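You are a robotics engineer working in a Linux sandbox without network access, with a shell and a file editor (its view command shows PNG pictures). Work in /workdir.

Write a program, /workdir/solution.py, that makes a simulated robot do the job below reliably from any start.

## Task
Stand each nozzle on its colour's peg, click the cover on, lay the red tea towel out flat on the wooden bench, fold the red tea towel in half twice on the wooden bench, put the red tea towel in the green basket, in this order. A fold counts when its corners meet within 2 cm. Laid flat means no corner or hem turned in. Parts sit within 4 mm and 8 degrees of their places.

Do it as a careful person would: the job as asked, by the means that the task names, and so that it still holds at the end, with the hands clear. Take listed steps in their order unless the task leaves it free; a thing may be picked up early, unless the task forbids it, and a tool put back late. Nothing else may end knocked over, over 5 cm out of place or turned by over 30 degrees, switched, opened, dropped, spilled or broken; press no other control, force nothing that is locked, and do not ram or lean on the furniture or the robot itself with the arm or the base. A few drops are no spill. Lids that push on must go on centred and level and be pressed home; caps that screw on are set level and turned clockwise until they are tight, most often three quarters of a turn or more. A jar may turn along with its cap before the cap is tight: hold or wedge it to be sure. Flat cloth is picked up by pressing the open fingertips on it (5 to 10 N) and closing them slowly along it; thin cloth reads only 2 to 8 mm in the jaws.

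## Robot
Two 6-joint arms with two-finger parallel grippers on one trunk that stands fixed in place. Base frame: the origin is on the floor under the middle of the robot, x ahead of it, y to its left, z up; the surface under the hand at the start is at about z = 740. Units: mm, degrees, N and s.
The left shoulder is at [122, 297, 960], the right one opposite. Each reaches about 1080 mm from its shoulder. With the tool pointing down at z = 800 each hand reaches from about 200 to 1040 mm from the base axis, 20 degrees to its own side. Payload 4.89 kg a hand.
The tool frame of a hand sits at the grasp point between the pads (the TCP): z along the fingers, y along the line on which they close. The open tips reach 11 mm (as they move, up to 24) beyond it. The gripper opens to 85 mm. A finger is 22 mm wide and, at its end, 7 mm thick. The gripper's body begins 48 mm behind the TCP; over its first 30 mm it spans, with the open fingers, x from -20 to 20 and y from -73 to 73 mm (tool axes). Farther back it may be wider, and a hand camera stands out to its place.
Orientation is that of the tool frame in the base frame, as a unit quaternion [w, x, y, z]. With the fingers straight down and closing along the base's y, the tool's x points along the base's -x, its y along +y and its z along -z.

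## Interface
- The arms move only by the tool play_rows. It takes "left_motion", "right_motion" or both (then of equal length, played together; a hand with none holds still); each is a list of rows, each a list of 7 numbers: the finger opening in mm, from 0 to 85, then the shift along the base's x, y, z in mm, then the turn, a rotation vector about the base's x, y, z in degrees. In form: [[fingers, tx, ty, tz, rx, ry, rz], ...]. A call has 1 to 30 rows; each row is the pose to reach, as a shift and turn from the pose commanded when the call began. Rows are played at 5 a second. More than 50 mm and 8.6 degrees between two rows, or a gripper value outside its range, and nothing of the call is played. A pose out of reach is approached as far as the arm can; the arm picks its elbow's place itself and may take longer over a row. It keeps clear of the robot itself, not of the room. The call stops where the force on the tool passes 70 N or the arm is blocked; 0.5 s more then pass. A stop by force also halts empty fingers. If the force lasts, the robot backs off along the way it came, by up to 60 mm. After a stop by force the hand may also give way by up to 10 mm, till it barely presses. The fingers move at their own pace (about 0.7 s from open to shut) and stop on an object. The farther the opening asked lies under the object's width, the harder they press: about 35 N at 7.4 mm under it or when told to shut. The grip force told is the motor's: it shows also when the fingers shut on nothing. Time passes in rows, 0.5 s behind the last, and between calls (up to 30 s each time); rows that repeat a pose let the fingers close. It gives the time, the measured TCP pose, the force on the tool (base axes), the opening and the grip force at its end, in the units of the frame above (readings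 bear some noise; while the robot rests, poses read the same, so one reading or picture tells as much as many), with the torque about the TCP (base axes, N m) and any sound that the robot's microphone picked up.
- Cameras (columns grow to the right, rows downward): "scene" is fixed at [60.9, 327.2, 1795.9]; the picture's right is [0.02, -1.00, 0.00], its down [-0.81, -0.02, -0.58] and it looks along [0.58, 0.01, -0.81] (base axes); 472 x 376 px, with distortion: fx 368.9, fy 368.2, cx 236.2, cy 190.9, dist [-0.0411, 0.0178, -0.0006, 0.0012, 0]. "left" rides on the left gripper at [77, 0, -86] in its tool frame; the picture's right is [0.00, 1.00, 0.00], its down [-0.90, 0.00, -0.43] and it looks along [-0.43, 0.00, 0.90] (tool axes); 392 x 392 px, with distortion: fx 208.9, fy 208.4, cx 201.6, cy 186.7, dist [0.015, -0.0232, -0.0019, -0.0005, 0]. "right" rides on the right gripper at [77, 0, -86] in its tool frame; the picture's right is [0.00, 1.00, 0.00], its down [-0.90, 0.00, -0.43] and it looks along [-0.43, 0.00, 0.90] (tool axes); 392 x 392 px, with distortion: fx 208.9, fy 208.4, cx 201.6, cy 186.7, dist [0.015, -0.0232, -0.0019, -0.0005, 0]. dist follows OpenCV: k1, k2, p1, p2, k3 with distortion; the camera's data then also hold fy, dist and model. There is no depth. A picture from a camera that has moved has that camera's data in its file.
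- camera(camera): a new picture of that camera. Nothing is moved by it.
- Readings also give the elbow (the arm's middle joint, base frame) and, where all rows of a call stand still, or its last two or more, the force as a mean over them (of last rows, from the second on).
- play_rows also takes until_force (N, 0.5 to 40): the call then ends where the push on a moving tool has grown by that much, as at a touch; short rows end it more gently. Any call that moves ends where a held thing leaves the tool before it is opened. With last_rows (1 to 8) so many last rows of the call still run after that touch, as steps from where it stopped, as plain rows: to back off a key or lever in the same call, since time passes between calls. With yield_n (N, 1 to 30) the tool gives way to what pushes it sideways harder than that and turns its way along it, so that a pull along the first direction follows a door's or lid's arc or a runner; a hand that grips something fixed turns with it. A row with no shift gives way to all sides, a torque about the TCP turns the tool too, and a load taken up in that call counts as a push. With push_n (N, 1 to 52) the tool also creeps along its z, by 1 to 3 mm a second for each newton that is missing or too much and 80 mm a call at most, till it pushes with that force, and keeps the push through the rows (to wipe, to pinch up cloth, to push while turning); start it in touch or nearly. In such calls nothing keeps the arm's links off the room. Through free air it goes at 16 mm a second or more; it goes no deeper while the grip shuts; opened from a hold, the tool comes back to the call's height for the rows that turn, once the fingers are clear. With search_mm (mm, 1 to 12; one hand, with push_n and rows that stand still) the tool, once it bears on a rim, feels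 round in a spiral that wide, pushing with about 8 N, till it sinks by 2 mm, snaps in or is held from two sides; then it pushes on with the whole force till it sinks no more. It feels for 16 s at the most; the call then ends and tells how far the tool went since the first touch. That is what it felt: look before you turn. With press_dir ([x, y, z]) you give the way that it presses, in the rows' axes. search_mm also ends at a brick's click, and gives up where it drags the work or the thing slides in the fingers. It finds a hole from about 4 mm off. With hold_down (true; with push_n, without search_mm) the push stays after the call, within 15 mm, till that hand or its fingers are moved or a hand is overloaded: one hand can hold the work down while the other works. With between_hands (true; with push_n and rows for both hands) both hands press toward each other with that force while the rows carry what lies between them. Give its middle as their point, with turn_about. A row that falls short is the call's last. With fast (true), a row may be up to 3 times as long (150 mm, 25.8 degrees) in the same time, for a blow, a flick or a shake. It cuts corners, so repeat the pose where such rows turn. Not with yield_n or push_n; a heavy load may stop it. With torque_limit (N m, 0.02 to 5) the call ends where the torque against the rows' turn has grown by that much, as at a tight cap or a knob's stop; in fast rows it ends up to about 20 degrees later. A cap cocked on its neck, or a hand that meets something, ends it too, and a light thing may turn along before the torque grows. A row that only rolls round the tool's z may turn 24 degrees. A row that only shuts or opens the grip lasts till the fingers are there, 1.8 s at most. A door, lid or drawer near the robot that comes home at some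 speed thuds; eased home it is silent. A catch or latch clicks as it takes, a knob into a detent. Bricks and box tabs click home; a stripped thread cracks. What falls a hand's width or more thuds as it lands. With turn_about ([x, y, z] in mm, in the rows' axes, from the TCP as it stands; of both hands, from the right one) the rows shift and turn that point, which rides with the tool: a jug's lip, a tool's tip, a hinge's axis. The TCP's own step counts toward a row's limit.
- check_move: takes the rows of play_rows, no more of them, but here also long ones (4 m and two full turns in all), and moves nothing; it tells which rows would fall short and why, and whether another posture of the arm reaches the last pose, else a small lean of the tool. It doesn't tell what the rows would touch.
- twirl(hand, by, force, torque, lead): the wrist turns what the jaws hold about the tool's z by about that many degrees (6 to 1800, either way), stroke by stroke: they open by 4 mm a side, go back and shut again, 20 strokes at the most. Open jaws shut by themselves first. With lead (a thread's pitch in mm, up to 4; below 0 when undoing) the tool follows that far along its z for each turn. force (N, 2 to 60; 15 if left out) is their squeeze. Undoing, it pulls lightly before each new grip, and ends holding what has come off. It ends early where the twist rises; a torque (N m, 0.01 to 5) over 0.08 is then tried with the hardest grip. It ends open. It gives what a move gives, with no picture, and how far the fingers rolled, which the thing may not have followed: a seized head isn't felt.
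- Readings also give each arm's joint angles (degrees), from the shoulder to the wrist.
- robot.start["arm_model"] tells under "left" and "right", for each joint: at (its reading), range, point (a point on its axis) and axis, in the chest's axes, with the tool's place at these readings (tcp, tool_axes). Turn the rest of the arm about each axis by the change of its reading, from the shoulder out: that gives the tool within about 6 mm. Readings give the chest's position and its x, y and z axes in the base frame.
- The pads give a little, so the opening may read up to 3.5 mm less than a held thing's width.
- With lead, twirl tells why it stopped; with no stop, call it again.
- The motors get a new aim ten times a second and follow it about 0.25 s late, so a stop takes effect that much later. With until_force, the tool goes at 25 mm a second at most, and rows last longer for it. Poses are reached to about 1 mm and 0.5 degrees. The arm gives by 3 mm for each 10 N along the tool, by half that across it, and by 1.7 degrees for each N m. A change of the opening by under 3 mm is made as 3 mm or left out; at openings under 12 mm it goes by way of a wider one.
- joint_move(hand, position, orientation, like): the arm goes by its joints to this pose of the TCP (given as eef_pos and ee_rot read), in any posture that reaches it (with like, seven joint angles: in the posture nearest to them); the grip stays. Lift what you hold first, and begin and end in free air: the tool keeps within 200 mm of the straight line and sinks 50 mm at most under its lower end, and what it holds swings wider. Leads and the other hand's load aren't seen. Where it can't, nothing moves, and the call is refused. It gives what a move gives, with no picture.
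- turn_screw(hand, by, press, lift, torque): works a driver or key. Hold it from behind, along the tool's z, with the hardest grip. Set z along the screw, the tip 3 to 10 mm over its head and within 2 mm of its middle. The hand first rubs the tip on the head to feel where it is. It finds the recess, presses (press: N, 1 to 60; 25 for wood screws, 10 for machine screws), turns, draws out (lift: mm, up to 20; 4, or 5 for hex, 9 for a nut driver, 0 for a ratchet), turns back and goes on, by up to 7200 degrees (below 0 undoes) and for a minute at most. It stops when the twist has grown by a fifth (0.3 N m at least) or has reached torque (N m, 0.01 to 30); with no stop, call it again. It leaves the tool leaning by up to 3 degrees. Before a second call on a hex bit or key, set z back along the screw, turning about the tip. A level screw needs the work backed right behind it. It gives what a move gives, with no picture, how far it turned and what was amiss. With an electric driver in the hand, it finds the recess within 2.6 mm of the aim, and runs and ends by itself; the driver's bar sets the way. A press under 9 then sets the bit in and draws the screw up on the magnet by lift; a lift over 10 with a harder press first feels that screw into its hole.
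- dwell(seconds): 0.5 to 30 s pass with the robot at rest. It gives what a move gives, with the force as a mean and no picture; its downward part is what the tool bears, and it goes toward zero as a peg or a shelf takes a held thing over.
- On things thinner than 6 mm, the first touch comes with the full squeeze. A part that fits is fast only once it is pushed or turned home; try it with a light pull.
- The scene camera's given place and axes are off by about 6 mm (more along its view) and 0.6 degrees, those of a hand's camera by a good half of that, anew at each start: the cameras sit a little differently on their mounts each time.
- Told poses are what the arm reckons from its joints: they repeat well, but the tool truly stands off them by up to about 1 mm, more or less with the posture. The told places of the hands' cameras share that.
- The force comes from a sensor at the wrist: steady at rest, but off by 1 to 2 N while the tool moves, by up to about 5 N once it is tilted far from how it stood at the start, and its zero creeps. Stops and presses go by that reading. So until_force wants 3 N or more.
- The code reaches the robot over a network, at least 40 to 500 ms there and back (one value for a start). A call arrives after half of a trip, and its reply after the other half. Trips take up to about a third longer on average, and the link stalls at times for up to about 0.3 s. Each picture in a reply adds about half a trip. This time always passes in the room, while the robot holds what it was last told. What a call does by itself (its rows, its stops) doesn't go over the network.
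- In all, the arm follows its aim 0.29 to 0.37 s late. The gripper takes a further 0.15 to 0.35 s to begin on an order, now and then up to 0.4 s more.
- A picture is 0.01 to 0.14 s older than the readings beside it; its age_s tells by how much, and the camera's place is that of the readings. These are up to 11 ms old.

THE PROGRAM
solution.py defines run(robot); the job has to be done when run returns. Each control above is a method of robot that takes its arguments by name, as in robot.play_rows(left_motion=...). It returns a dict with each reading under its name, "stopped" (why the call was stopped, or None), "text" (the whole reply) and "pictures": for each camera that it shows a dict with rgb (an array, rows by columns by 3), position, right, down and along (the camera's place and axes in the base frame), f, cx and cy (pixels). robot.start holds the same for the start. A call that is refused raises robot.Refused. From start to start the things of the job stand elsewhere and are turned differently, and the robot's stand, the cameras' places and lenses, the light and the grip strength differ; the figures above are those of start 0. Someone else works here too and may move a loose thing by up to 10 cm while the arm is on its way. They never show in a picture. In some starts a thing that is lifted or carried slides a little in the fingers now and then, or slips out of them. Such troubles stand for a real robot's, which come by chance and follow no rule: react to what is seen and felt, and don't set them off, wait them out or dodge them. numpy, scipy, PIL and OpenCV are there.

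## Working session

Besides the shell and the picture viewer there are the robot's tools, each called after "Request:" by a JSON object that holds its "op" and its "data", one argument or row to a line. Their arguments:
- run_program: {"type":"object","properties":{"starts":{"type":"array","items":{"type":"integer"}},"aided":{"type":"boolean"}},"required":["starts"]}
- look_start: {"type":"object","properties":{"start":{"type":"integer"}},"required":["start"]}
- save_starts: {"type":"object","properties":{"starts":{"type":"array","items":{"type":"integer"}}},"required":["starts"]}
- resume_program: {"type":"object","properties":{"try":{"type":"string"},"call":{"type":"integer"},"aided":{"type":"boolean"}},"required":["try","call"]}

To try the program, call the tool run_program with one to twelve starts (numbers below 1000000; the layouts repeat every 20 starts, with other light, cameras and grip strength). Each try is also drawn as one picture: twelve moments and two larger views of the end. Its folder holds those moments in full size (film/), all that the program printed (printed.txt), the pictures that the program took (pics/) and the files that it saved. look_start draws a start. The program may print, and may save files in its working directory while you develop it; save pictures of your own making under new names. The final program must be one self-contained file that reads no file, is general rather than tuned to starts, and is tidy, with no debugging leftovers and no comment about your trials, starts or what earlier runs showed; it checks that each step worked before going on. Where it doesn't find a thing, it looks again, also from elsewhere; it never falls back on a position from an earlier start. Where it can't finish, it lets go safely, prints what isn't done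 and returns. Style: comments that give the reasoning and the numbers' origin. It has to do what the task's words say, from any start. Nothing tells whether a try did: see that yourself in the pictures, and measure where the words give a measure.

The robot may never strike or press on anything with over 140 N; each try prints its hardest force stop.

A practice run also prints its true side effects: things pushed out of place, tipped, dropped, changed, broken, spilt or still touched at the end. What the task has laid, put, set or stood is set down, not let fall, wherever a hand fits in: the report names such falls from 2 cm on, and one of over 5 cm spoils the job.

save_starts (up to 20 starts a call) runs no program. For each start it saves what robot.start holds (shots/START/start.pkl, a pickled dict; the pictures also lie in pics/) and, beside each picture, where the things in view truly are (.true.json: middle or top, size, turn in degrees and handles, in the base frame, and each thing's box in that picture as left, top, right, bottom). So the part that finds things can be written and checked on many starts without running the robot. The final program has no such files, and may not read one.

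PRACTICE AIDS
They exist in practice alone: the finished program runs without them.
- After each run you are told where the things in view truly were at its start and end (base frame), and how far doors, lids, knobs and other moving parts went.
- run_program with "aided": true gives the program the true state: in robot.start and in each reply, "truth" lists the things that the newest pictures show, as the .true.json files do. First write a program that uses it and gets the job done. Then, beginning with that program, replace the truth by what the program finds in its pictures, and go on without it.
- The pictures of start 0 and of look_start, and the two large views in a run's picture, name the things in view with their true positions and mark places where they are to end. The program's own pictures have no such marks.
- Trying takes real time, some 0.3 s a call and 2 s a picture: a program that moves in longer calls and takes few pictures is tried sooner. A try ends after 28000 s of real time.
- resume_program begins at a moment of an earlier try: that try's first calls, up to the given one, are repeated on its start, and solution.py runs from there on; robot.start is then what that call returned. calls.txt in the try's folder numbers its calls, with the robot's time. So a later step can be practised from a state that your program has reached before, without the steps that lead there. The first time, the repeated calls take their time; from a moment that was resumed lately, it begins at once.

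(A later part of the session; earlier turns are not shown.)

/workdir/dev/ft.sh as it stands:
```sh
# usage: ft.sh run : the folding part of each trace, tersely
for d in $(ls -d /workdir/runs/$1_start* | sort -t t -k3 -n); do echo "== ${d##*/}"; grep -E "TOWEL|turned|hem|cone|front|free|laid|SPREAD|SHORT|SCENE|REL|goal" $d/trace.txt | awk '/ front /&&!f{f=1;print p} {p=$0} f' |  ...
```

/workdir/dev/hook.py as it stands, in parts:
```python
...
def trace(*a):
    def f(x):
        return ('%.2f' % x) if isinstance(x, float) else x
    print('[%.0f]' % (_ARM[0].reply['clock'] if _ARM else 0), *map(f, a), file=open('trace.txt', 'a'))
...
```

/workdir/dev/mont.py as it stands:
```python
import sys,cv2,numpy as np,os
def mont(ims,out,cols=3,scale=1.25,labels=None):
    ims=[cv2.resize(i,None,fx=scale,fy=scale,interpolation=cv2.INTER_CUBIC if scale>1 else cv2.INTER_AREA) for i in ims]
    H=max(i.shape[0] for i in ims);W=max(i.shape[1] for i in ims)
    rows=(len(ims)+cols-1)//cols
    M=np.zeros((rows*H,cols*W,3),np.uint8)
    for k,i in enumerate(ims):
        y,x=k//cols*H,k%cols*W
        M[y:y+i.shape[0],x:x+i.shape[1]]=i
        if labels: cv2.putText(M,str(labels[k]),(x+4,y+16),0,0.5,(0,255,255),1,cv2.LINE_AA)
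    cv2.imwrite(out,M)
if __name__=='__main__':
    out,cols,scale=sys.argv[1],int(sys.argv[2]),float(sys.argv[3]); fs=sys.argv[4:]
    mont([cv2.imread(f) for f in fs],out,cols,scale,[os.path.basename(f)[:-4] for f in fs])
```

Request:
{"op": "run_program", "data": {
  "starts": [55,56,57,58,59,60,61,62,63,64,65,66],
  "aided": true
}}

```text
start 55: the program ran to its end; ended at 542 s after 291 calls; force stops 0; side effects: none; picture: runs/103_start55/film.png
truly, at the start (base frame, mm): red piping nozzle middle [477.0, 197.0, 766.0], turned -135.0 degrees; orange piping nozzle middle [368.0, 222.0, 766.0], turned -135.0 degrees; yellow piping nozzle middle [544.0, 130.0, 766.0], turned -135.0 degrees; green piping nozzle middle [410.0, 264.0, 766.0], turned -135.0 degrees; blue piping nozzle middle [502.0, 88.0, 766.0], turned -135.0 degrees; purple piping nozzle middle [435.0, 155.0, 766.0], turned -135.0 degrees; case cover middle [504.0, 334.0, 784.0], turned -135.0 degrees; red tea towel middle [741.0, 460.0, 759.0], its own corners [[838.0, 461.0, 741.0], [822.0, 387.0, 741.0], [622.0, 502.0, 741.0], [749.0, 606.0, 741.0]], 26% lying open; wooden bench top [890.0, 327.0, 740.0], turned -135.0 degrees; towel basket top [959.0, 657.0, 744.0], turned -140.0 degrees; nozzle leaflet middle [835.0, -117.0, 873.0], turned -133.0 degrees; nozzle case middle [614.0, 224.0, 765.0], turned -135.0 degrees; nozzle tray middle [511.0, 231.0, 746.0], turned -135.0 degrees
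truly, at the end (base frame, mm): red piping nozzle middle [592.0, 194.0, 782.0], turned 108.0 degrees; orange piping nozzle middle [630.0, 185.0, 782.0], turned -104.0 degrees; yellow piping nozzle middle [656.0, 212.0, 782.0], turned -97.0 degrees; green piping nozzle middle [646.0, 249.0, 782.0], turned 150.0 degrees; blue piping nozzle middle [609.0, 259.0, 782.0], turned -98.0 degrees; purple piping nozzle middle [581.0, 231.0, 782.0], turned -40.0 degrees; case cover middle [618.0, 222.0, 793.0], turned -104.0 degrees; red tea towel middle [945.0, 666.0, 753.0], its own corners [[823.0, 694.0, 745.0], [832.0, 694.0, 747.0], [827.0, 698.0, 748.0], [829.0, 689.0, 756.0]], 24% lying open; wooden bench top [890.0, 327.0, 740.0], turned -135.0 degrees; towel basket top [963.0, 660.0, 744.0], turned -140.0 degrees; green basket middle [963.0, 660.0, 760.0], turned -140.0 degrees
Done.

start 56: the program ran to its end; ended at 557 s after 265 calls; force stops 0; side effects: none; picture: runs/103_start56/film.png
truly, at the start (base frame, mm): red piping nozzle middle [548.0, 268.0, 766.0], turned -135.0 degrees; orange piping nozzle middle [438.0, 293.0, 766.0], turned -135.0 degrees; yellow piping nozzle middle [615.0, 201.0, 766.0], turned -135.0 degrees; green piping nozzle middle [481.0, 335.0, 766.0], turned -135.0 degrees; blue piping nozzle middle [573.0, 158.0, 766.0], turned -135.0 degrees; purple piping nozzle middle [506.0, 226.0, 766.0], turned -135.0 degrees; case cover middle [575.0, 405.0, 784.0], turned -135.0 degrees; red tea towel middle [812.0, 530.0, 759.0], its own corners [[909.0, 532.0, 741.0], [893.0, 458.0, 741.0], [693.0, 573.0, 741.0], [820.0, 677.0, 741.0]], 26% lying open; wooden bench top [960.0, 397.0, 740.0], turned -135.0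 degrees; towel basket top [1008.0, 721.0, 744.0], turned -119.0 degrees; nozzle tray middle [582.0, 302.0, 746.0], turned -135.0 degrees; nozzle case middle [685.0, 295.0, 765.0], turned -135.0 degrees; nozzle leaflet middle [919.0, 23.0, 873.0], turned -136.0 degrees
truly, at the end (base frame, mm): red piping nozzle middle [659.0, 266.0, 782.0], turned 112.0 degrees; orange piping nozzle middle [697.0, 257.0, 782.0], turned -137.0 degrees; yellow piping nozzle middle [723.0, 285.0, 782.0], turned -43.0 degrees; green piping nozzle middle [715.0, 321.0, 782.0], turned 149.0 degrees; blue piping nozzle middle [677.0, 331.0, 782.0], turned -106.0 degrees; purple piping nozzle middle [650.0, 306.0, 782.0], turned -53.0 degrees; case cover middle [687.0, 294.0, 793.0], turned -103.0 degrees; red tea towel middle [991.0, 722.0, 749.0], its own corners [[864.0, 695.0, 745.0], [865.0, 699.0, 747.0], [869.0, 705.0, 752.0], [874.0, 701.0, 760.0]], 26% lying open; wooden bench top [960.0, 397.0, 740.0], turned -135.0 degrees; towel basket top [1012.0, 724.0, 744.0], turned -119.0 degrees; green basket middle [1012.0, 724.0, 760.0], turned -119.0 degrees
Done.

start 57: the program ran to its end; ended at 513 s after 277 calls; force stops 0; side effects: none; picture: runs/103_start57/film.png
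truly, at the start (base frame, mm): red piping nozzle middle [477.0, 197.0, 766.0], turned -135.0 degrees; orange piping nozzle middle [368.0, 222.0, 766.0], turned -135.0 degrees; yellow piping nozzle middle [544.0, 130.0, 766.0], turned -135.0 degrees; green piping nozzle middle [410.0, 264.0, 766.0], turned -135.0 degrees; blue piping nozzle middle [502.0, 88.0, 766.0], turned -135.0 degrees; purple piping nozzle middle [435.0, 155.0, 766.0], turned -135.0 degrees; case cover middle [504.0, 334.0, 784.0], turned -135.0 degrees; red tea towel middle [741.0, 460.0, 759.0], its own corners [[838.0, 461.0, 741.0], [822.0, 387.0, 741.0], [622.0, 502.0, 741.0], [749.0, 606.0, 741.0]], 26% lying open; wooden bench top [890.0, 327.0, 740.0], turned -135.0 degrees; towel basket top [955.0, 699.0, 744.0], turned -133.0 degrees; nozzle leaflet middle [824.0, -100.0, 873.0], turned -134.0 degrees; nozzle tray middle [511.0, 231.0, 746.0], turned -135.0 degrees; nozzle case middle [614.0, 224.0, 765.0], turned -135.0 degrees
truly, at the end (base frame, mm): red piping nozzle middle [588.0, 196.0, 782.0], turned 115.0 degrees; orange piping nozzle middle [628.0, 187.0, 782.0], turned -143.0 degrees; yellow piping nozzle middle [653.0, 216.0, 782.0], turned -72.0 degrees; green piping nozzle middle [642.0, 251.0, 782.0], turned 149.0 degrees; blue piping nozzle middle [605.0, 261.0, 782.0], turned -97.0 degrees; purple piping nozzle middle [578.0, 234.0, 782.0], turned -31.0 degrees; case cover middle [616.0, 224.0, 793.0], turned -103.0 degrees; red tea towel middle [940.0, 703.0, 748.0], its own corners [[813.0, 714.0, 745.0], [816.0, 711.0, 746.0], [815.0, 719.0, 747.0], [817.0, 709.0, 756.0]], 26% lying open; wooden bench top [890.0, 327.0, 740.0], turned -135.0 degrees; towel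 basket top [955.0, 699.0, 744.0], turned -133.0 degrees
Done.

start 58: the program ran to its end; ended at 514 s after 279 calls; force stops 0; side effects: none; picture: runs/103_start58/film.png
truly, at the start (base frame, mm): red piping nozzle middle [477.0, 197.0, 766.0], turned -135.0 degrees; orange piping nozzle middle [368.0, 222.0, 766.0], turned -135.0 degrees; yellow piping nozzle middle [544.0, 130.0, 766.0], turned -135.0 degrees; green piping nozzle middle [410.0, 264.0, 766.0], turned -135.0 degrees; blue piping nozzle middle [502.0, 88.0, 766.0], turned -135.0 degrees; purple piping nozzle middle [435.0, 155.0, 766.0], turned -135.0 degrees; case cover middle [504.0, 334.0, 784.0], turned -135.0 degrees; red tea towel middle [741.0, 460.0, 759.0], its own corners [[838.0, 461.0, 741.0], [822.0, 387.0, 741.0], [622.0, 502.0, 741.0], [749.0, 606.0, 741.0]], 26% lying open; wooden bench top [890.0, 327.0, 740.0], turned -135.0 degrees; towel basket top [974.0, 676.0, 744.0], turned -159.0 degrees; nozzle tray middle [511.0, 231.0, 746.0], turned -135.0 degrees; nozzle case middle [614.0, 224.0, 765.0], turned -135.0 degrees; nozzle leaflet middle [891.0, -49.0, 873.0], turned -139.0 degrees
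truly, at the end (base frame, mm): red piping nozzle middle [590.0, 198.0, 782.0], turned 113.0 degrees; orange piping nozzle middle [628.0, 188.0, 782.0], turned -136.0 degrees; yellow piping nozzle middle [656.0, 214.0, 782.0], turned -98.0 degrees; green piping nozzle middle [646.0, 252.0, 782.0], turned 149.0 degrees; blue piping nozzle middle [609.0, 262.0, 782.0], turned -98.0 degrees; purple piping nozzle middle [581.0, 235.0, 782.0], turned -37.0 degrees; case cover middle [618.0, 225.0, 793.0], turned -102.0 degrees; red tea towel middle [970.0, 699.0, 751.0], its own corners [[857.0, 747.0, 745.0], [859.0, 743.0, 747.0], [856.0, 754.0, 750.0], [859.0, 746.0, 759.0]], 25% lying open; wooden bench top [890.0, 327.0, 740.0], turned -135.0 degrees; towel basket top [985.0, 685.0, 744.0], turned -159.0 degrees; green basket middle [985.0, 685.0, 760.0], turned -159.0 degrees
Done.

start 59: the program ran to its end; ended at 512 s after 284 calls; force stops 0; side effects: none; picture: runs/103_start59/film.png
truly, at the start (base frame, mm): red piping nozzle middle [548.0, 127.0, 766.0], turned -135.0 degrees; orange piping nozzle middle [438.0, 151.0, 766.0], turned -135.0 degrees; yellow piping nozzle middle [615.0, 59.0, 766.0], turned -135.0 degrees; green piping nozzle middle [481.0, 194.0, 766.0], turned -135.0 degrees; blue piping nozzle middle [573.0, 17.0, 766.0], turned -135.0 degrees; purple piping nozzle middle [506.0, 84.0, 766.0], turned -135.0 degrees; case cover middle [575.0, 264.0, 784.0], turned -135.0 degrees; red tea towel middle [812.0, 389.0, 759.0], its own corners [[909.0, 390.0, 741.0], [893.0, 317.0, 741.0], [693.0, 431.0, 741.0], [820.0, 535.0, 741.0]], 26% lying open; wooden bench top [960.0, 256.0, 740.0], turned -135.0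 degrees; towel basket top [970.0, 573.0, 744.0], turned -129.0 degrees; nozzle leaflet middle [905.0, -156.0, 873.0], turned -140.0 degrees; nozzle tray middle [582.0, 161.0, 746.0], turned -135.0 degrees; nozzle case middle [685.0, 153.0, 765.0], turned -135.0 degrees
truly, at the end (base frame, mm): red piping nozzle middle [660.0, 127.0, 782.0], turned -70.0 degrees; orange piping nozzle middle [698.0, 117.0, 782.0], turned -137.0 degrees; yellow piping nozzle middle [725.0, 145.0, 782.0], turned -92.0 degrees; green piping nozzle middle [714.0, 181.0, 782.0], turned 154.0 degrees; blue piping nozzle middle [677.0, 192.0, 782.0], turned -93.0 degrees; purple piping nozzle middle [649.0, 165.0, 782.0], turned -36.0 degrees; case cover middle [687.0, 154.0, 793.0], turned -100.0 degrees; red tea towel middle [960.0, 580.0, 750.0], its own corners [[834.0, 582.0, 745.0], [838.0, 575.0, 746.0], [834.0, 589.0, 751.0], [842.0, 581.0, 758.0]], 26% lying open; wooden bench top [960.0, 256.0, 740.0], turned -135.0 degrees; towel basket top [974.0, 576.0, 744.0], turned -129.0 degrees; green basket middle [974.0, 576.0, 760.0], turned -129.0 degrees
Done.

start 60: the program ran to its end; ended at 565 s after 279 calls; force stops 0; side effects: none; picture: runs/103_start60/film.png
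truly, at the start (base frame, mm): red piping nozzle middle [477.0, 197.0, 766.0], turned -135.0 degrees; orange piping nozzle middle [368.0, 222.0, 766.0], turned -135.0 degrees; yellow piping nozzle middle [544.0, 130.0, 766.0], turned -135.0 degrees; green piping nozzle middle [410.0, 264.0, 766.0], turned -135.0 degrees; blue piping nozzle middle [502.0, 88.0, 766.0], turned -135.0 degrees; purple piping nozzle middle [435.0, 155.0, 766.0], turned -135.0 degrees; case cover middle [504.0, 334.0, 784.0], turned -135.0 degrees; red tea towel middle [741.0, 460.0, 759.0], its own corners [[838.0, 461.0, 741.0], [822.0, 387.0, 741.0], [622.0, 502.0, 741.0], [749.0, 606.0, 741.0]], 26% lying open; wooden bench top [890.0, 327.0, 740.0], turned -135.0 degrees; towel basket top [979.0, 673.0, 744.0], turned -162.0 degrees; nozzle case middle [614.0, 224.0, 765.0], turned -135.0 degrees; nozzle tray middle [511.0, 231.0, 746.0], turned -135.0 degrees; nozzle leaflet middle [830.0, -63.0, 873.0], turned -139.0 degrees
truly, at the end (base frame, mm): red piping nozzle middle [589.0, 196.0, 782.0], turned 111.0 degrees; orange piping nozzle middle [627.0, 187.0, 782.0], turned -143.0 degrees; yellow piping nozzle middle [653.0, 213.0, 782.0], turned -97.0 degrees; green piping nozzle middle [644.0, 250.0, 782.0], turned 157.0 degrees; blue piping nozzle middle [608.0, 261.0, 782.0], turned -98.0 degrees; purple piping nozzle middle [579.0, 234.0, 782.0], turned -37.0 degrees; case cover middle [616.0, 224.0, 793.0], turned -103.0 degrees; red tea towel middle [978.0, 692.0, 752.0], its own corners [[877.0, 765.0, 745.0], [875.0, 756.0, 746.0], [873.0, 764.0, 751.0], [879.0, 755.0, 760.0]], 24% lying open; wooden bench top [890.0, 327.0, 740.0], turned -135.0 degrees; towel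 basket top [990.0, 682.0, 744.0], turned -162.0 degrees
Done.

start 61: the program ran to its end; ended at 518 s after 265 calls; force stops 0; side effects: none; picture: runs/103_start61/film.png
truly, at the start (base frame, mm): red piping nozzle middle [548.0, 127.0, 766.0], turned -135.0 degrees; orange piping nozzle middle [438.0, 151.0, 766.0], turned -135.0 degrees; yellow piping nozzle middle [615.0, 59.0, 766.0], turned -135.0 degrees; green piping nozzle middle [481.0, 194.0, 766.0], turned -135.0 degrees; blue piping nozzle middle [573.0, 17.0, 766.0], turned -135.0 degrees; purple piping nozzle middle [506.0, 84.0, 766.0], turned -135.0 degrees; case cover middle [575.0, 264.0, 784.0], turned -135.0 degrees; red tea towel middle [812.0, 389.0, 759.0], its own corners [[909.0, 390.0, 741.0], [893.0, 317.0, 741.0], [693.0, 431.0, 741.0], [820.0, 535.0, 741.0]], 26% lying open; wooden bench top [960.0, 256.0, 740.0], turned -135.0 degrees; towel basket top [1059.0, 611.0, 744.0], turned -147.0 degrees; nozzle tray middle [582.0, 161.0, 746.0], turned -135.0 degrees; nozzle case middle [685.0, 153.0, 765.0], turned -135.0 degrees; nozzle leaflet middle [932.0, -121.0, 873.0], turned -129.0 degrees
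truly, at the end (base frame, mm): red piping nozzle middle [660.0, 127.0, 782.0], turned -68.0 degrees; orange piping nozzle middle [698.0, 118.0, 782.0], turned -142.0 degrees; yellow piping nozzle middle [724.0, 144.0, 782.0], turned -93.0 degrees; green piping nozzle middle [715.0, 182.0, 782.0], turned 159.0 degrees; blue piping nozzle middle [677.0, 193.0, 782.0], turned -98.0 degrees; purple piping nozzle middle [649.0, 166.0, 782.0], turned -37.0 degrees; case cover middle [687.0, 155.0, 793.0], turned -99.0 degrees; red tea towel middle [1018.0, 601.0, 752.0], its own corners [[902.0, 639.0, 745.0], [902.0, 632.0, 745.0], [902.0, 648.0, 748.0], [906.0, 641.0, 759.0]], 24% lying open; wooden bench top [960.0, 256.0, 740.0], turned -135.0 degrees; towel basket top [1038.0, 590.0, 744.0], turned -147.0 degrees; green basket middle [1038.0, 590.0, 760.0], turned -147.0 degrees
Done.

start 62: the program ran to its end; ended at 477 s after 249 calls; force stops 0; side effects: none; picture: runs/103_start62/film.png
truly, at the start (base frame, mm): red piping nozzle middle [477.0, 339.0, 766.0], turned -135.0 degrees; orange piping nozzle middle [368.0, 363.0, 766.0], turned -135.0 degrees; yellow piping nozzle middle [544.0, 272.0, 766.0], turned -135.0 degrees; green piping nozzle middle [410.0, 406.0, 766.0], turned -135.0 degrees; blue piping nozzle middle [502.0, 229.0, 766.0], turned -135.0 degrees; purple piping nozzle middle [435.0, 296.0, 766.0], turned -135.0 degrees; case cover middle [504.0, 476.0, 784.0], turned -135.0 degrees; red tea towel middle [741.0, 601.0, 759.0], its own corners [[838.0, 602.0, 741.0], [822.0, 529.0, 741.0], [622.0, 643.0, 741.0], [749.0, 747.0, 741.0]], 26% lying open; wooden bench top [890.0, 468.0, 740.0], turned -135.0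 degrees; towel basket top [915.0, 792.0, 744.0], turned -145.0 degrees; nozzle case middle [614.0, 366.0, 765.0], turned -135.0 degrees; nozzle tray middle [511.0, 373.0, 746.0], turned -135.0 degrees; nozzle leaflet middle [868.0, 74.0, 873.0], turned -138.0 degrees
truly, at the end (base frame, mm): red piping nozzle middle [589.0, 342.0, 782.0], turned 111.0 degrees; orange piping nozzle middle [627.0, 331.0, 782.0], turned -136.0 degrees; yellow piping nozzle middle [655.0, 359.0, 782.0], turned -93.0 degrees; green piping nozzle middle [644.0, 397.0, 782.0], turned 140.0 degrees; blue piping nozzle middle [607.0, 407.0, 782.0], turned -112.0 degrees; purple piping nozzle middle [580.0, 378.0, 782.0], turned -62.0 degrees; case cover middle [617.0, 368.0, 793.0], turned -105.0 degrees; red tea towel middle [896.0, 801.0, 753.0], its own corners [[781.0, 839.0, 755.0], [785.0, 840.0, 755.0], [781.0, 847.0, 757.0], [784.0, 841.0, 764.0]], 24% lying open; wooden bench top [890.0, 468.0, 740.0], turned -135.0 degrees; towel basket top [921.0, 795.0, 744.0], turned -145.0 degrees; green basket middle [921.0, 795.0, 760.0], turned -145.0 degrees
Done.

start 63: the program ran to its end; ended at 527 s after 297 calls; force stops 0; side effects: none; picture: runs/103_start63/film.png
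truly, at the start (base frame, mm): red piping nozzle middle [477.0, 197.0, 766.0], turned -135.0 degrees; orange piping nozzle middle [368.0, 222.0, 766.0], turned -135.0 degrees; yellow piping nozzle middle [544.0, 130.0, 766.0], turned -135.0 degrees; green piping nozzle middle [410.0, 264.0, 766.0], turned -135.0 degrees; blue piping nozzle middle [502.0, 88.0, 766.0], turned -135.0 degrees; purple piping nozzle middle [435.0, 155.0, 766.0], turned -135.0 degrees; case cover middle [504.0, 334.0, 784.0], turned -135.0 degrees; red tea towel middle [741.0, 460.0, 759.0], its own corners [[838.0, 461.0, 741.0], [822.0, 387.0, 741.0], [622.0, 502.0, 741.0], [749.0, 606.0, 741.0]], 26% lying open; wooden bench top [890.0, 327.0, 740.0], turned -135.0 degrees; towel basket top [1032.0, 706.0, 744.0], turned -139.0 degrees; nozzle leaflet middle [855.0, -64.0, 873.0], turned -138.0 degrees; nozzle case middle [614.0, 224.0, 765.0], turned -135.0 degrees; nozzle tray middle [511.0, 231.0, 746.0], turned -135.0 degrees
truly, at the end (base frame, mm): red piping nozzle middle [591.0, 192.0, 782.0], turned 108.0 degrees; orange piping nozzle middle [629.0, 183.0, 782.0], turned -139.0 degrees; yellow piping nozzle middle [655.0, 210.0, 782.0], turned -97.0 degrees; green piping nozzle middle [645.0, 247.0, 782.0], turned 151.0 degrees; blue piping nozzle middle [606.0, 257.0, 782.0], turned -96.0 degrees; purple piping nozzle middle [579.0, 229.0, 782.0], turned -42.0 degrees; case cover middle [617.0, 220.0, 793.0], turned -103.0 degrees; red tea towel middle [1001.0, 700.0, 749.0], its own corners [[878.0, 729.0, 745.0], [880.0, 715.0, 747.0], [882.0, 729.0, 751.0], [886.0, 709.0, 768.0]], 26% lying open; wooden bench top [890.0, 327.0, 740.0], turned -135.0 degrees; towel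 basket top [1018.0, 693.0, 744.0], turned -139.0 degrees
Done.

start 64: the program ran to its end; ended at 525 s after 283 calls; force stops 0; side effects: none; picture: runs/103_start64/film.png
truly, at the start (base frame, mm): red piping nozzle middle [477.0, 197.0, 766.0], turned -135.0 degrees; orange piping nozzle middle [368.0, 222.0, 766.0], turned -135.0 degrees; yellow piping nozzle middle [544.0, 130.0, 766.0], turned -135.0 degrees; green piping nozzle middle [410.0, 264.0, 766.0], turned -135.0 degrees; blue piping nozzle middle [502.0, 88.0, 766.0], turned -135.0 degrees; purple piping nozzle middle [435.0, 155.0, 766.0], turned -135.0 degrees; case cover middle [504.0, 334.0, 784.0], turned -135.0 degrees; red tea towel middle [741.0, 460.0, 759.0], its own corners [[838.0, 461.0, 741.0], [822.0, 387.0, 741.0], [622.0, 502.0, 741.0], [749.0, 606.0, 741.0]], 26% lying open; wooden bench top [890.0, 327.0, 740.0], turned -135.0 degrees; towel basket top [1017.0, 717.0, 744.0], turned -127.0 degrees; nozzle case middle [614.0, 224.0, 765.0], turned -135.0 degrees; nozzle leaflet middle [805.0, -74.0, 873.0], turned -140.0 degrees; nozzle tray middle [511.0, 231.0, 746.0], turned -135.0 degrees
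truly, at the end (base frame, mm): red piping nozzle middle [588.0, 193.0, 782.0], turned 111.0 degrees; orange piping nozzle middle [626.0, 183.0, 782.0], turned -143.0 degrees; yellow piping nozzle middle [652.0, 212.0, 782.0], turned -92.0 degrees; green piping nozzle middle [643.0, 248.0, 782.0], turned 151.0 degrees; blue piping nozzle middle [604.0, 258.0, 782.0], turned -97.0 degrees; purple piping nozzle middle [577.0, 231.0, 782.0], turned -38.0 degrees; case cover middle [615.0, 221.0, 793.0], turned -103.0 degrees; red tea towel middle [996.0, 721.0, 754.0], its own corners [[875.0, 713.0, 751.0], [882.0, 710.0, 750.0], [872.0, 717.0, 752.0], [878.0, 708.0, 758.0]], 23% lying open; wooden bench top [890.0, 327.0, 740.0], turned -135.0 degrees; towel basket top [1017.0, 717.0, 744.0], turned -127.0 degrees
Done.

start 65: the program ran to its end; ended at 391 s after 174 calls; force stops 0; side effects: tips towel on the floor; picture: runs/103_start65/film.png
truly, at the start (base frame, mm): red piping nozzle middle [513.0, 91.0, 766.0], turned -135.0 degrees; orange piping nozzle middle [403.0, 116.0, 766.0], turned -135.0 degrees; yellow piping nozzle middle [580.0, 24.0, 766.0], turned -135.0 degrees; green piping nozzle middle [445.0, 158.0, 766.0], turned -135.0 degrees; blue piping nozzle middle [537.0, -18.0, 766.0], turned -135.0 degrees; purple piping nozzle middle [470.0, 49.0, 766.0], turned -135.0 degrees; case cover middle [540.0, 228.0, 784.0], turned -135.0 degrees; red tea towel middle [777.0, 354.0, 759.0], its own corners [[874.0, 355.0, 741.0], [857.0, 281.0, 741.0], [657.0, 396.0, 741.0], [785.0, 500.0, 741.0]], 26% lying open; wooden bench top [925.0, 221.0, 740.0], turned -135.0 degrees; towel basket top [989.0, 544.0, 744.0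], turned -133.0 degrees; nozzle tray middle [547.0, 125.0, 746.0], turned -135.0 degrees; nozzle case middle [650.0, 118.0, 765.0], turned -135.0 degrees; nozzle leaflet middle [896.0, -212.0, 873.0], turned -135.0 degrees
truly, at the end (base frame, mm): red piping nozzle middle [626.0, 91.0, 782.0], turned -67.0 degrees; orange piping nozzle middle [664.0, 81.0, 782.0], turned -142.0 degrees; yellow piping nozzle middle [690.0, 109.0, 782.0], turned 88.0 degrees; green piping nozzle middle [680.0, 147.0, 782.0], turned 159.0 degrees; blue piping nozzle middle [642.0, 155.0, 782.0], turned -89.0 degrees; purple piping nozzle middle [616.0, 128.0, 782.0], turned 143.0 degrees; case cover middle [653.0, 118.0, 793.0], turned -99.0 degrees; red tea towel middle [670.0, 623.0, 21.0], its own corners [[737.0, 559.0, 3.0], [638.0, 608.0, 18.0], [648.0, 617.0, 1.0], [555.0, 689.0, 10.0]], 22% lying open; wooden bench top [925.0, 221.0, 740.0], turned -135.0 degrees; towel basket top [989.0, 544.0, 744.0], turned -133.0 degrees; nozzle case middle [653.0, 118.0, 765.0], turned -134.0 degrees
Stopped: the towel was not found
Not done: lay the towel flat; fold it twice; put it in the basket

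start 66: the program ran to its end; ended at 498 s after 273 calls; force stops 0; side effects: none; picture: runs/103_start66/film.png
truly, at the start (base frame, mm): red piping nozzle middle [477.0, 197.0, 766.0], turned -135.0 degrees; orange piping nozzle middle [368.0, 222.0, 766.0], turned -135.0 degrees; yellow piping nozzle middle [544.0, 130.0, 766.0], turned -135.0 degrees; green piping nozzle middle [410.0, 264.0, 766.0], turned -135.0 degrees; blue piping nozzle middle [502.0, 88.0, 766.0], turned -135.0 degrees; purple piping nozzle middle [435.0, 155.0, 766.0], turned -135.0 degrees; case cover middle [504.0, 334.0, 784.0], turned -135.0 degrees; red tea towel middle [741.0, 460.0, 759.0], its own corners [[838.0, 461.0, 741.0], [822.0, 387.0, 741.0], [622.0, 502.0, 741.0], [749.0, 606.0, 741.0]], 26% lying open; wooden bench top [890.0, 327.0, 740.0], turned -135.0 degrees; towel basket top [938.0, 671.0, 744.0], turned -139.0 degrees; nozzle leaflet middle [866.0, -12.0, 873.0], turned -133.0 degrees; nozzle tray middle [511.0, 231.0, 746.0], turned -135.0 degrees; nozzle case middle [614.0, 224.0, 765.0], turned -135.0 degrees
truly, at the end (base frame, mm): red piping nozzle middle [591.0, 199.0, 782.0], turned 107.0 degrees; orange piping nozzle middle [629.0, 189.0, 782.0], turned 165.0 degrees; yellow piping nozzle middle [657.0, 215.0, 782.0], turned -99.0 degrees; green piping nozzle middle [647.0, 253.0, 782.0], turned 148.0 degrees; blue piping nozzle middle [610.0, 263.0, 782.0], turned -98.0 degrees; purple piping nozzle middle [582.0, 237.0, 782.0], turned -39.0 degrees; case cover middle [619.0, 226.0, 793.0], turned -103.0 degrees; red tea towel middle [931.0, 686.0, 751.0], its own corners [[806.0, 705.0, 750.0], [808.0, 702.0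, 750.0], [809.0, 708.0, 753.0], [814.0, 705.0, 759.0]], 25% lying open; wooden bench top [890.0, 327.0, 740.0], turned -135.0 degrees; towel basket top [945.0, 677.0, 744.0], turned -139.0 degrees; green basket middle [945.0, 677.0, 760.0], turned -139.0 degrees
Done.
```

```bash
cd /workdir; python3 dev/tab3.py 103; python3 dev/reg.py 103; grep -h "SHORT\|CRASH\|FAILED" runs/103*/trace.txt | cut -c1-200
```

```text
103/55 far(12,-12) mir(14) c2(-7,3) err(4,-1) d(-7,5,16) >(0,4,16) h-17 grip(-5)(-2,5,11)2.40 e(6,3) w138 p(221,151) 11/15 9/13
103/56 far(13,-14) mir(17) c2(-13,-5) err(3,-2) d(-8,4,25) >(-3,3,21) h-24 grip(-7)(-5,6,9)2.90 e(5,2) w138 p(221,151) 7/14 12/19
103/57 far(14,-15) mir(18) c2(-12,-5) err(3,-1) d(-7,5,25) >(-3,1,24) h-21 grip(-8)(-6,4,14)2.60 e(-1,2) w137 p(225,150) 12/12 10/14
103/58 far(11,-14) mir(17) c2(-8,3) err(5,-1) d(-4,4,16) >(2,6,22) h-24 grip(-8)(0,9,13)2.30 e(0,5) w138 p(224,152) 10/15 11/14
103/59 far(14,-11) mir(19) c2(-11,-1) err(1,-3) d(-9,7,19) >(-4,5,21) h-22 grip(-9)(-6,7,12)2.40 e(-5,5) w144 p(223,153) 16/16 15/15
103/60 far(13,-13) mir(16) c2(-12,-27) err(11,-7) d(1,-1,46) >(0,3,34) h-47 >(3,22,18) h-23 grip(-3)(4,20,16)2.40 e(-5,4) w140 p(222,152) 9/16 11/18
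103/61 far(14,-14) mir(17) c2(-10,-4) err(4,-5) d(-5,-1,24) >(0,-1,20) h-21 grip(-6)(-1,2,12)2.40 e(-4,5) w141 p(227,152) 12/13 16/17
103/62 far(13,-15) mir(18) c2(-7,0) err(6,-2) d(-5,3,21) >(-1,2,15) h-16 grip(-4)(-1,5,11)2.40 e(2,2) w140 p(227,151) 11/11 8/10
103/63 far(14,-13) mir(16) c2(-12,-13) err(7,-3) d(-5,4,33) >(-5,7,21) h-37 >(-3,16,18) h-23 grip(-9)(-18,17,22)2.90 e(-11,14) w139 p(220,153) 17/28 22/32
103/64 far(15,-12) mir(14) c2(-5,2) err(4,0) d(-9,6,17) >(-1,5,16) h-15 >(0,5,22) h-22 grip(-7)(-3,7,13)2.50 e(3,4) w139 p(223,152) 13/14 12/12
103/65
103/66 far(11,-18) mir(18) c2(-7,0) err(6,0) d(-1,3,20) >(2,1,13) h-17 grip(-6)(1,4,13)2.30 e(1,1) w138 p(227,153) 7/11 8/12
         skew   far   mir   err    c2 dheld    g2    da    dg    dz    hs    sq depth    h2    h3    d2    d3     e    eb
103/61      4   -14    17    -5   -10    -1    -6    -1     2    12     3     7    18     0    20     7    17    -4     5
103/57      8   -15    18    -1   -12     5    -8    -6     4    14     4     4    18     2    28     9    17    -1     2
103/66      8   -18    18     0    -7     3    -6     1     4    13     5     5    14    -6    14     5    15     1     1
103/55      8   -12    14    -1    -7     5    -5    -2     5    11     4     4    14     1    32    12    17     6     3
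103/62      8   -15    18    -2    -7     3    -4    -1     5    11     5     5    13   -13     7     7    14     2     2
103/56      8   -14    17    -2   -13     4    -7    -5     6     9    10    10    20     4    17     5    15     5     2
103/59      0   -11    19    -3   -11     7    -9    -6     7    12     2     6    19     2    19    10    16    -5     5
103/64      8   -12    14     0    -5     6    -7    -3     7    13     7     7    18     6    35    12    18     3     4
103/58      8   -14    17    -1    -8     4    -8     0     9    13     9     9    20     1    21    14    17     0     5
103/63      8   -13    16    -3   -12     4    -9   -18    17    22    11    11    19   -19    11   -13    15   -11    14
103/60      8   -13    16    -7   -12    -1    -3     4    20    16    12    12    19     4    19    13    16    -5     4
dheld [ 2.94  0.28  1.1   1.1  -0.04] 2.425757102568424 0.6749556851790872
dg [ 0.29  2.1   1.99 -1.74  0.15] 5.373642438593327 3.4168214895368108
[388] FAILED the towel was not found
```

```bash
cd /workdir && grep -A40 "\] room" runs/103_start65/trace.txt | cut -c1-210; python3 dev/mont.py tmp/a.png 4 0.6 $(ls runs/103_start65/v*.jpg | tail -n +2 | head -12)
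```

```text
[270] room -148.00 187.38 -1.38
[273] TOWEL 1 lay_flat [[69, 266], [5, 306], [-55, 83], [109, 101]] [1, 1, 1, 1] 0.26 60 seen 0.247 229 205 [[-54, 74], [115, 106], [61, 292], [-61, 289]]
[286] pull [-37. 104.] [-127.  -25.] True 2.30
[292] TOWEL 2 spread [[65, 277], [-3, 306], [-145, -8], [62, -2]] [1, 1, -56, -43] 0.47 55 seen 0.439 337 230 [[-154, -25], [67, -2], [55, 304], [-53, 300]]
[306] pull [36. 31.] [127. -65.] True 2.00
[312] TOWEL 3 spread [[114, 229], [-74, 251], [-107, 7], [138, 10]] [19, 1, -169, -174] 0.43 24 seen 0.398 257 228 [[-102, -3], [125, -4], [121, 229], [-75, 249]]
[322] slide [108. 221.] [127. 392.] 0.00 19.68 None [-0.8  2.8  5.5] [-0.2  0.5 -5.6]
[327] TOWEL 4 spread [[119, 395], [-136, 265], [8, -6], [192, -9]] [1, 1, -100, -22] 0.71 25 seen 0.688 406 281 [[-42, -11], [193, -3], [120, 394], [-134, 267]]
[327] flat? 68.85 73.66 138.46
[346] pull [-30.  30.] [-127.  -70.] True 2.00
[352] TOWEL 5 spread [[106, 227], [-174, 177], [-125, -29], [131, -4]] [1, 1, -231, -199] 0.50 16 seen 0.462 285 230 [[-172, 179], [-148, -9], [124, -1], [104, 226]]
[362] pull [94. 30.] [127. -70.] False 0.30
[368] TOWEL 6 spread [[127, 86], [-161, 85], [-162, 10], [107, 3]] [1, 1, -342, -341] 0.23 6 seen 0.207 293 93 [[122, -4], [125, 88], [-159, 86], [-164, -3]]
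[381] pull [94. 13.] [127. -70.] True 2.00
[388] FAILED the towel was not found
[390] TODO ['lay the towel flat', 'fold it twice', 'put it in the basket']
```

View /workdir/tmp/a.png

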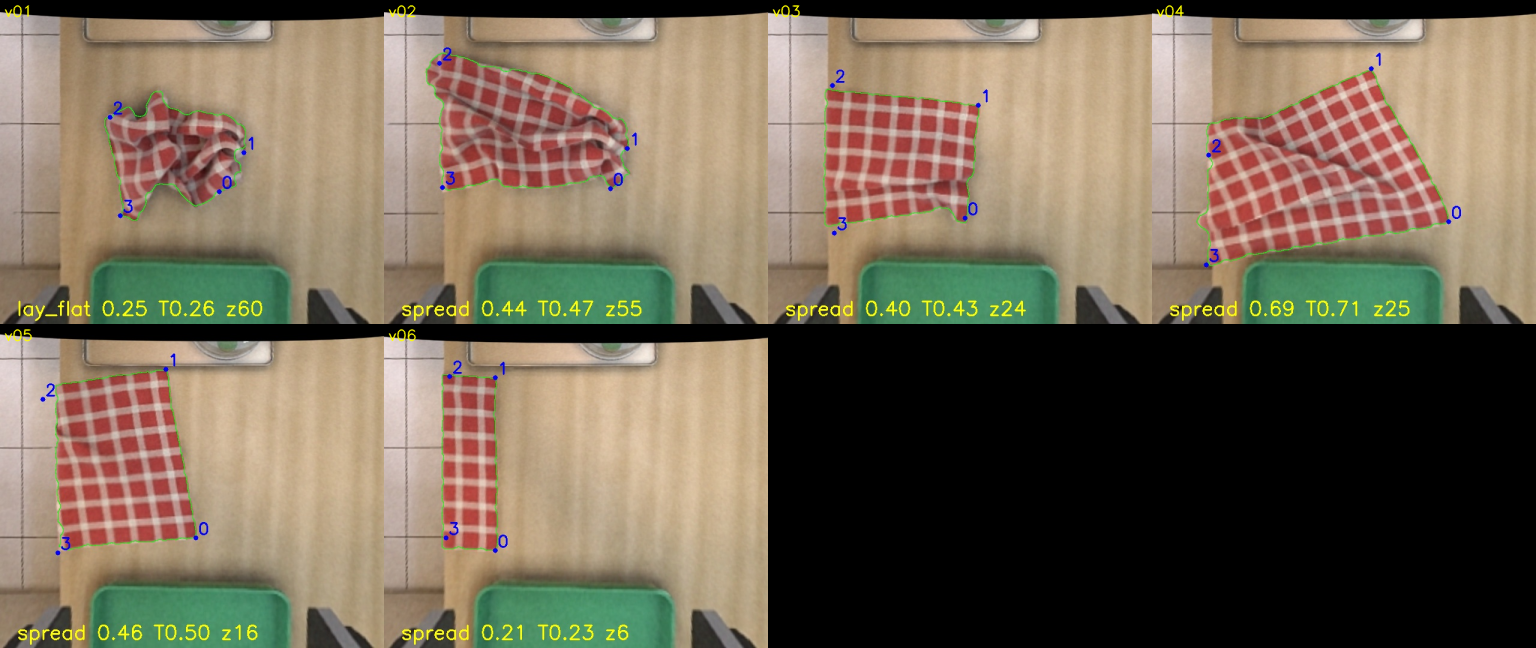

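```bash
cd /workdir && cat > dev/lf.py <<'E'
import sys,glob,re
for r in sys.argv[1:]:
  for d in sorted(glob.glob(f'runs/{r}_start*'),key=lambda d:int(d.split('start')[-1])):
    o=[]
    for l in open(d+'/trace.txt'):
        if '] pull' in l: o.append('P' if 'True' in l else 'p')
        elif '] slide' in l and o: o.append('s')
        elif 'flat?' in l: a=l.split(); o.append(' %.0f/%.0f '%(float(a[2]),float(a[3])))
        elif '] front' in l: o.append('f')
        elif 'REL far' in l or 'turn_corn' in l: break
    print(d[5:].replace('_start','/'),''.join(o))
E
python3 dev/lf.py 090 092 098 099 103
```

```text
090/21 PPs 76/71 s 88/59 s 100/13 s 101/8 fsfsfsfsfsf
090/22 PPss 91/49 s 96/25 s 99/19 s 100/5 fsfsfsfsfsf
090/26 PPs 73/71 s 91/20 s 96/21 s 99/8 fsfsfsfsf
090/27 PPs 79/61 s 99/9 sfsfsfsfsfsfsfs
090/28 PPss 92/32 s 97/10 s 98/9 s 100/5 fsfsfsfsfsfsfs
090/30 PPs 77/54 s 96/17 s 98/14 s 99/10 s 99/11 s 99/11 s 99/12 sPPs 80/80 s 97/12 s 99/12 s 99/11 s 99/13 s 99/10 fsfsfsfsfsf
090/31 PPss 96/14 s 99/5 s 99/7 s 100/4 fsfsfsfsf
090/34 PPs 76/76 s 88/52 s 98/13 s 99/9 s 99/10 s 100/5 fsfsfsfsf
092/24 PPss 97/10 s 100/4 fsfsfsfsf
092/29 PPss 96/15 s 100/5 fsfsfsfsf
092/32 PPss 95/14 s 101/6 fsfsf
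092/33 PPs 75/79 s 90/38 s 98/14 s 99/9 fsfsfsfsf
092/35 PPss 95/26 s 99/11 s 100/6 fsfsfsfsf
092/36 PPs 74/79 s 86/59 s 97/15 s 99/8 fsfsfsfsf
092/37 PPss 98/9 s 100/4 fsfsfsfsf
092/38 PPs 75/71 s 88/55 s 98/14 s 99/10 s 99/12 s 100/6 fsfsfsfsf
092/39 PPs 72/66 s 94/17 s 98/14 s 99/9 s 99/14 s 99/8 fsfsfsfsf
092/40 PPss 95/19 s 98/15 s 99/12 s 98/21 s 99/9 s 99/17 s 99/9 sPpPs 87/81 s 99/7 s 100/7 s 100/6 s 100/9 fsfsfsfsf
092/41 PPss 96/23 s 100/5 s 100/8 s 100/4 fsfsfsfsfsf
092/42 PPs 75/72 s 88/57 s 98/14 s 99/10 fsfsfsfsf
098/43 PPs 71/72 s 88/60 s 98/14 s 99/9 s 99/11 fsfsfsfsf
098/44 
098/45 PPss 96/23 s 101/4 fsfsfsfsf
098/46 PPs 72/74 s 89/53 s 99/10 s 100/8 fsfsfsfsf
098/47 PPss 98/13 s 100/4 fsfsfsf
098/48 PPss 95/32 s 97/32 s 97/28 PPs 81/75 s 100/7 fsfsfsfsfsf
098/49 PPss 98/9 s 100/4 fsfsfsf
098/50 PpPs 79/70 s 98/10 s 98/12 s 99/10 s 99/11 s 99/6 fsfsfsfsf
098/51 PPss 97/14 s 100/6 fsfsfsf
098/52 PPss 92/27 s 97/17 s 100/5 fsfsfsfsfsf
098/53 PPss 95/28 s 99/8 s 100/4 fsfsfsfsf
098/54 PPss 97/27 s 97/29 s 96/38 PpPs 86/87 s 99/10 s 99/9 s 100/5 fsfsfsfsf
099/55 PPss 97/17 s 99/10 s 99/10 s 100/6 s 100/9 fsfsfsfsf
099/56 PPss 91/35 s 96/19 s 99/14 s 100/5 fsfsfsfsfsf
099/57 PPss 96/33 s 97/40 s 97/32 PpPs 85/78 s 99/9 fsfsfsfsfsfsf
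099/58 PPs 75/74 s 88/52 s 98/17 s 99/10 s 99/6 fsfsfsfsf
099/59 PPs 76/68 s 92/27 s 98/16 s 99/9 s 99/8 fsfsfsfsf
099/60 PPss 96/23 s 99/12 s 100/5 fsfsfsfsf
099/61 PPs 75/72 s 87/57 s 98/14 s 99/10 s 99/7 fsfsfsfsf
099/62 PPs 76/81 s 88/51 s 98/17 s 99/8 fsfsfsfsf
099/63 PPs 74/69 s 88/49 s 98/14 s 99/10 s 99/11 s 99/7 fsfsfsfsf
099/64 PPs 77/66 s 98/8 s 98/13 s 99/9 fsfsfsfsfsf
099/65 PpPs 75/68 s 96/14 s 99/12 s 99/8 fsfsfsfsfsf
099/66 PPss 96/13 s 100/7 fsfsfsfsf
103/55 PPs 77/61 s 98/7 fsfsfsfsfsfsfs
103/56 PPs 74/78 s 87/62 s 97/14 s 99/8 fsfsfsfsf
103/57 PPss 97/23 s 100/3 fsfsfsfsf
103/58 PPs 75/70 s 88/52 s 98/14 s 99/10 s 100/10 fsfsfsfsf
103/59 PPs 73/82 s 88/60 s 97/14 s 98/8 s 99/9 fsfsfsfsf
103/60 PPs 74/74 s 88/59 s 98/14 s 99/9 fsfsfsfsf
103/61 PPss 95/26 s 100/5 s 100/2 fsfsf
103/62 PPss 98/13 s 100/4 fsfsfsf
103/63 PPs 74/83 s 88/52 s 98/14 s 99/10 s 99/11 s 99/6 fsfsfsfsf
103/64 PPs 78/75 s 98/8 fsfsfsfsfsfsfs
103/65 PPs 69/74 PpP
103/66 PPss 93/30 s 98/10 s 100/5 fsfsfsfsf
```

```bash
cd /workdir && for s in 55 64 60 63; do echo == $s; grep "\] front\|\] slide\|hover\|turned\|SPREAD held\|turn_corn\|cone" runs/103_start$s/trace.txt | awk '/front/{f=1} f' | sed -e 's/seen.*//' -e 's/None.*//' | head -26| cut -c1-130; done
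```

```text
== 55
[299] front [-109.1    1.2  176.3   35.6]
[306] slide [  0.9 403.8] [ 40.  409.5] -9.32 0.00 
[311] front [-120.7   25.5  172.5   19. ]
[317] slide [ 36.7 409.1] [ 41.4 415.2] -1.11 0.00 
[322] front [-122.6   31.   168.2   21.9]
[329] slide [24.2 71.4] [24.2 30.5] 0.00 0.00 
[334] front [-123.4   -9.9  167.2   -2. ]
[341] slide [ 31.3 381. ] [ 48.  387.1] -4.01 0.00 
[346] front [-127.1    3.   163.1   -4.1]
[353] slide [19.1 44.4] [19.1 29.5] 0.00 0.00 
[358] front [-126.6  -11.4  163.8  -13.2]
[364] slide [ 38.5 374.5] [ 47.  380.5] -2.10 0.00 
[369] front [-128.1   -2.8  161.   -13.1]
[376] slide [18.1 37. ] [18.1 31.1] 0.00 0.00 
[384] TOWEL 13 turn_corn [[183, 416], [-93, 425], [-128, -3], [164, -15]] [1, 1, 8, 1] 0.97 13 
[405] TOWEL 14 turn_corn [[171, 293], [-86, 418], [-142, -7], [-136, 3]] [1, 1, 4, 42] 0.62 44 
[405] hover [-139.5   -8. ] [-13.1  -1.8]
[407] TOWEL 15 turn_corn [[163, 285], [-86, 418], [-143, -8], [-149, 1]] [1, 1, 4, 41] 0.60 42 
[410] turned 8 [ 6.  14.3] [-139.   -8.] True 1.50
[410] SPREAD held 429 429 [[162, 284, 1], [-86, 418, 1], [-143, -7, 3], [-150, -2, 19]] 0.60 32
[422] cone [-90.1 417. ] [ 7.3 56.8] [-97.1 -16.7] -1.76
[486] slide [-36.6  97.8] [63.4 97.8] 6.34 0.00 
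[497] slide [39.7 47. ] [39.7 33. ] 0.03 0.00 
== 64
[277] front [-98.7  -0.3 181.4  38. ]
[284] slide [  1.1 403.3] [ 43.5 408.9] -10.11 0.00 
[290] front [-110.7   23.2  181.    21. ]
[296] slide [ 42.2 409.1] [ 50.5 415.1] -1.96 0.00 
[301] front [-113.    33.   176.6   22.2]
[308] slide [33.5 72.6] [33.5 31.4] 0.00 0.00 
[313] front [-114.4   -7.8  177.1   -3. ]
[319] slide [ 41.4 381.6] [ 55.5 387.6] -3.38 0.00 
[324] front [-118.     4.6  172.9   -3.8]
[331] slide [28.7 45.4] [28.7 30.2] 0.00 0.00 
[336] front [-119.1   -8.8  174.3  -13.7]
[342] slide [ 52.1 375.2] [ 58.1 381.2] -1.42 0.00 
[347] front [-119.8   -0.9  170.3  -12.2]
[354] slide [27.  38.4] [27.  31.6] 0.00 0.00 
[362] TOWEL 13 turn_corn [[200, 417], [-85, 427], [-122, -2], [170, -14]] [1, 1, 2, -1] 0.98 7 
[383] TOWEL 14 turn_corn [[187, 276], [-61, 420], [-139, -5], [-132, 4]] [1, 1, 3, 43] 0.62 44 
[383] hover [-135.   -4.] [-15.9   0.2]
[385] TOWEL 15 turn_corn [[179, 267], [-60, 421], [-140, -5], [-148, 5]] [1, 1, 2, 41] 0.60 42 
[387] turned 8 [ 6.  14.4] [-136.   -5.] True 1.60
[387] SPREAD held 433 433 [[179, 266, 1], [-60, 421, 1], [-140, -5, 2], [-149, 1, 19]] 0.60 31
[400] cone [-66.7 418.1] [10.3 56.4] [-94.9 -14.9] 0.43
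[405] slide [-76.   32.5] [-77.7  23.5] 0.00 0.00 
[409] cone [-69.7 411.6] [10.1 56.4] [-95.5 -21.6] 1.13
[471] slide [-37.5  93.2] [62.5 93.2] 7.08 0.00 
[481] slide [37.7 39.6] [37.7 32.4] 0.74 0.00 
== 60
[334] front [-142.9   -1.1  147.6   14.4]
[341] slide [ -2.7 393.6] [ 20.5 399.6] -5.53 0.00 
[347] front [-148.5   16.4  143.3    8. ]
[354] slide [-1.3 57.2] [-1.3 30.2] 0.00 0.00 
[359] front [-148.3  -10.   142.4  -13.7]
[366] slide [ 17.2 374.7] [ 24.2 380.7] -1.68 0.00 
[371] front [-149.7   -1.2  139.   -11.3]
[378] slide [-3.8 38.8] [-3.8 31. ] 0.00 0.00 
[383] front [-149.9   -7.3  140.6  -16.6]
[387] TOWEL 12 turn_corn [[167, 416], [-119, 425], [-148, -6], [143, -14]] [1, 1, 7, -3] 0.98 9 
[409] TOWEL 13 turn_corn [[149, 288], [-98, 410], [-182, -13], [-158, 4]] [1, 1, -5, 44] 0.62 45 
[409] hover [-182.5  -14. ] [-34.6  -8.7]
[412] TOWEL 14 turn_corn [[135, 257], [-102, 395], [-197, -17], [-192, -5]] [1, 1, -17, 42] 0.59 43 
[414] turned 8 [ 6.  16.2] [-200.  -19.] True 1.70
[414] SPREAD held 423 424 [[127, 242, 1], [-106, 385, 1], [-211, -12, -27], [-210, -13, 19]] 0.57 32
[428] cone [-112.1  384.2] [15.1 55.3] [-170.   -46.8] 7.86
[434] slide [-72.7 300.9] [-65.4 327.7] 0.00 0.00 
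[438] cone [-105.9  407.2] [14.9 55.3] [-166.3  -22.9] 3.37
[507] slide [-29.2  93.3] [50.8 93.3] 5.40 0.00 
[518] slide [26.2 40.4] [26.2 33.5] -0.62 0.00 
== 63
[311] front [-142.1   10.   146.7   20.1]
[318] slide [  2.5 402. ] [ 21.2 408. ] -4.38 0.00 
[322] front [-149.6   25.5  142.    17.2]
[329] slide [-2.5 66.3] [-2.5 30.1] 0.00 0.00 
[333] front [-149.6   -9.   140.7  -11.1]
[339] slide [ 15.7 376.5] [ 24.1 382.6] -1.99 0.00 
[344] front [-153.     1.   136.3   -9.5]
[350] slide [-6.7 40.8] [-6.7 31.2] 0.00 0.00 
[355] front [-153.4   -6.1  137.4  -16.5]
[358] TOWEL 14 turn_corn [[167, 416], [-120, 426], [-150, -4], [141, -14]] [1, 1, 11, -3] 0.99 11 
[378] TOWEL 15 turn_corn [[150, 281], [-99, 412], [-183, -13], [-163, 5]] [1, 1, -1, 45] 0.62 46 
[378] hover [-182.5  -12. ] [-31.1  -7.9]
[380] TOWEL 16 turn_corn [[130, 250], [-100, 399], [-196, -14], [-194, -3]] [1, 1, -13, 43] 0.59 44 
[382] turned 8 [ 6.  15.6] [-198.  -15.] True 1.60
[382] SPREAD held 419 419 [[123, 238, 1], [-102, 394, 1], [-205, -12, -13], [-210, -8, 20]] 0.58 35
[394] cone [-109.1  392.9] [14.6 55.4] [-168.1  -37.3] 2.75
[399] slide [-68.9 309.9] [-64.3 327.6] 0.00 0.00 
[402] cone [-105.7  407.8] [14.1 55.5] [-161.2  -22.8] 2.01
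[456] slide [316.8 199. ] [296.8 199. ] 0.00 19.32 
[470] slide [-26.6  98.7] [53.4 98.7] 6.87 0.00 
[480] slide [30.4 50.9] [30.4 32.9] 0.13 0.00 
```

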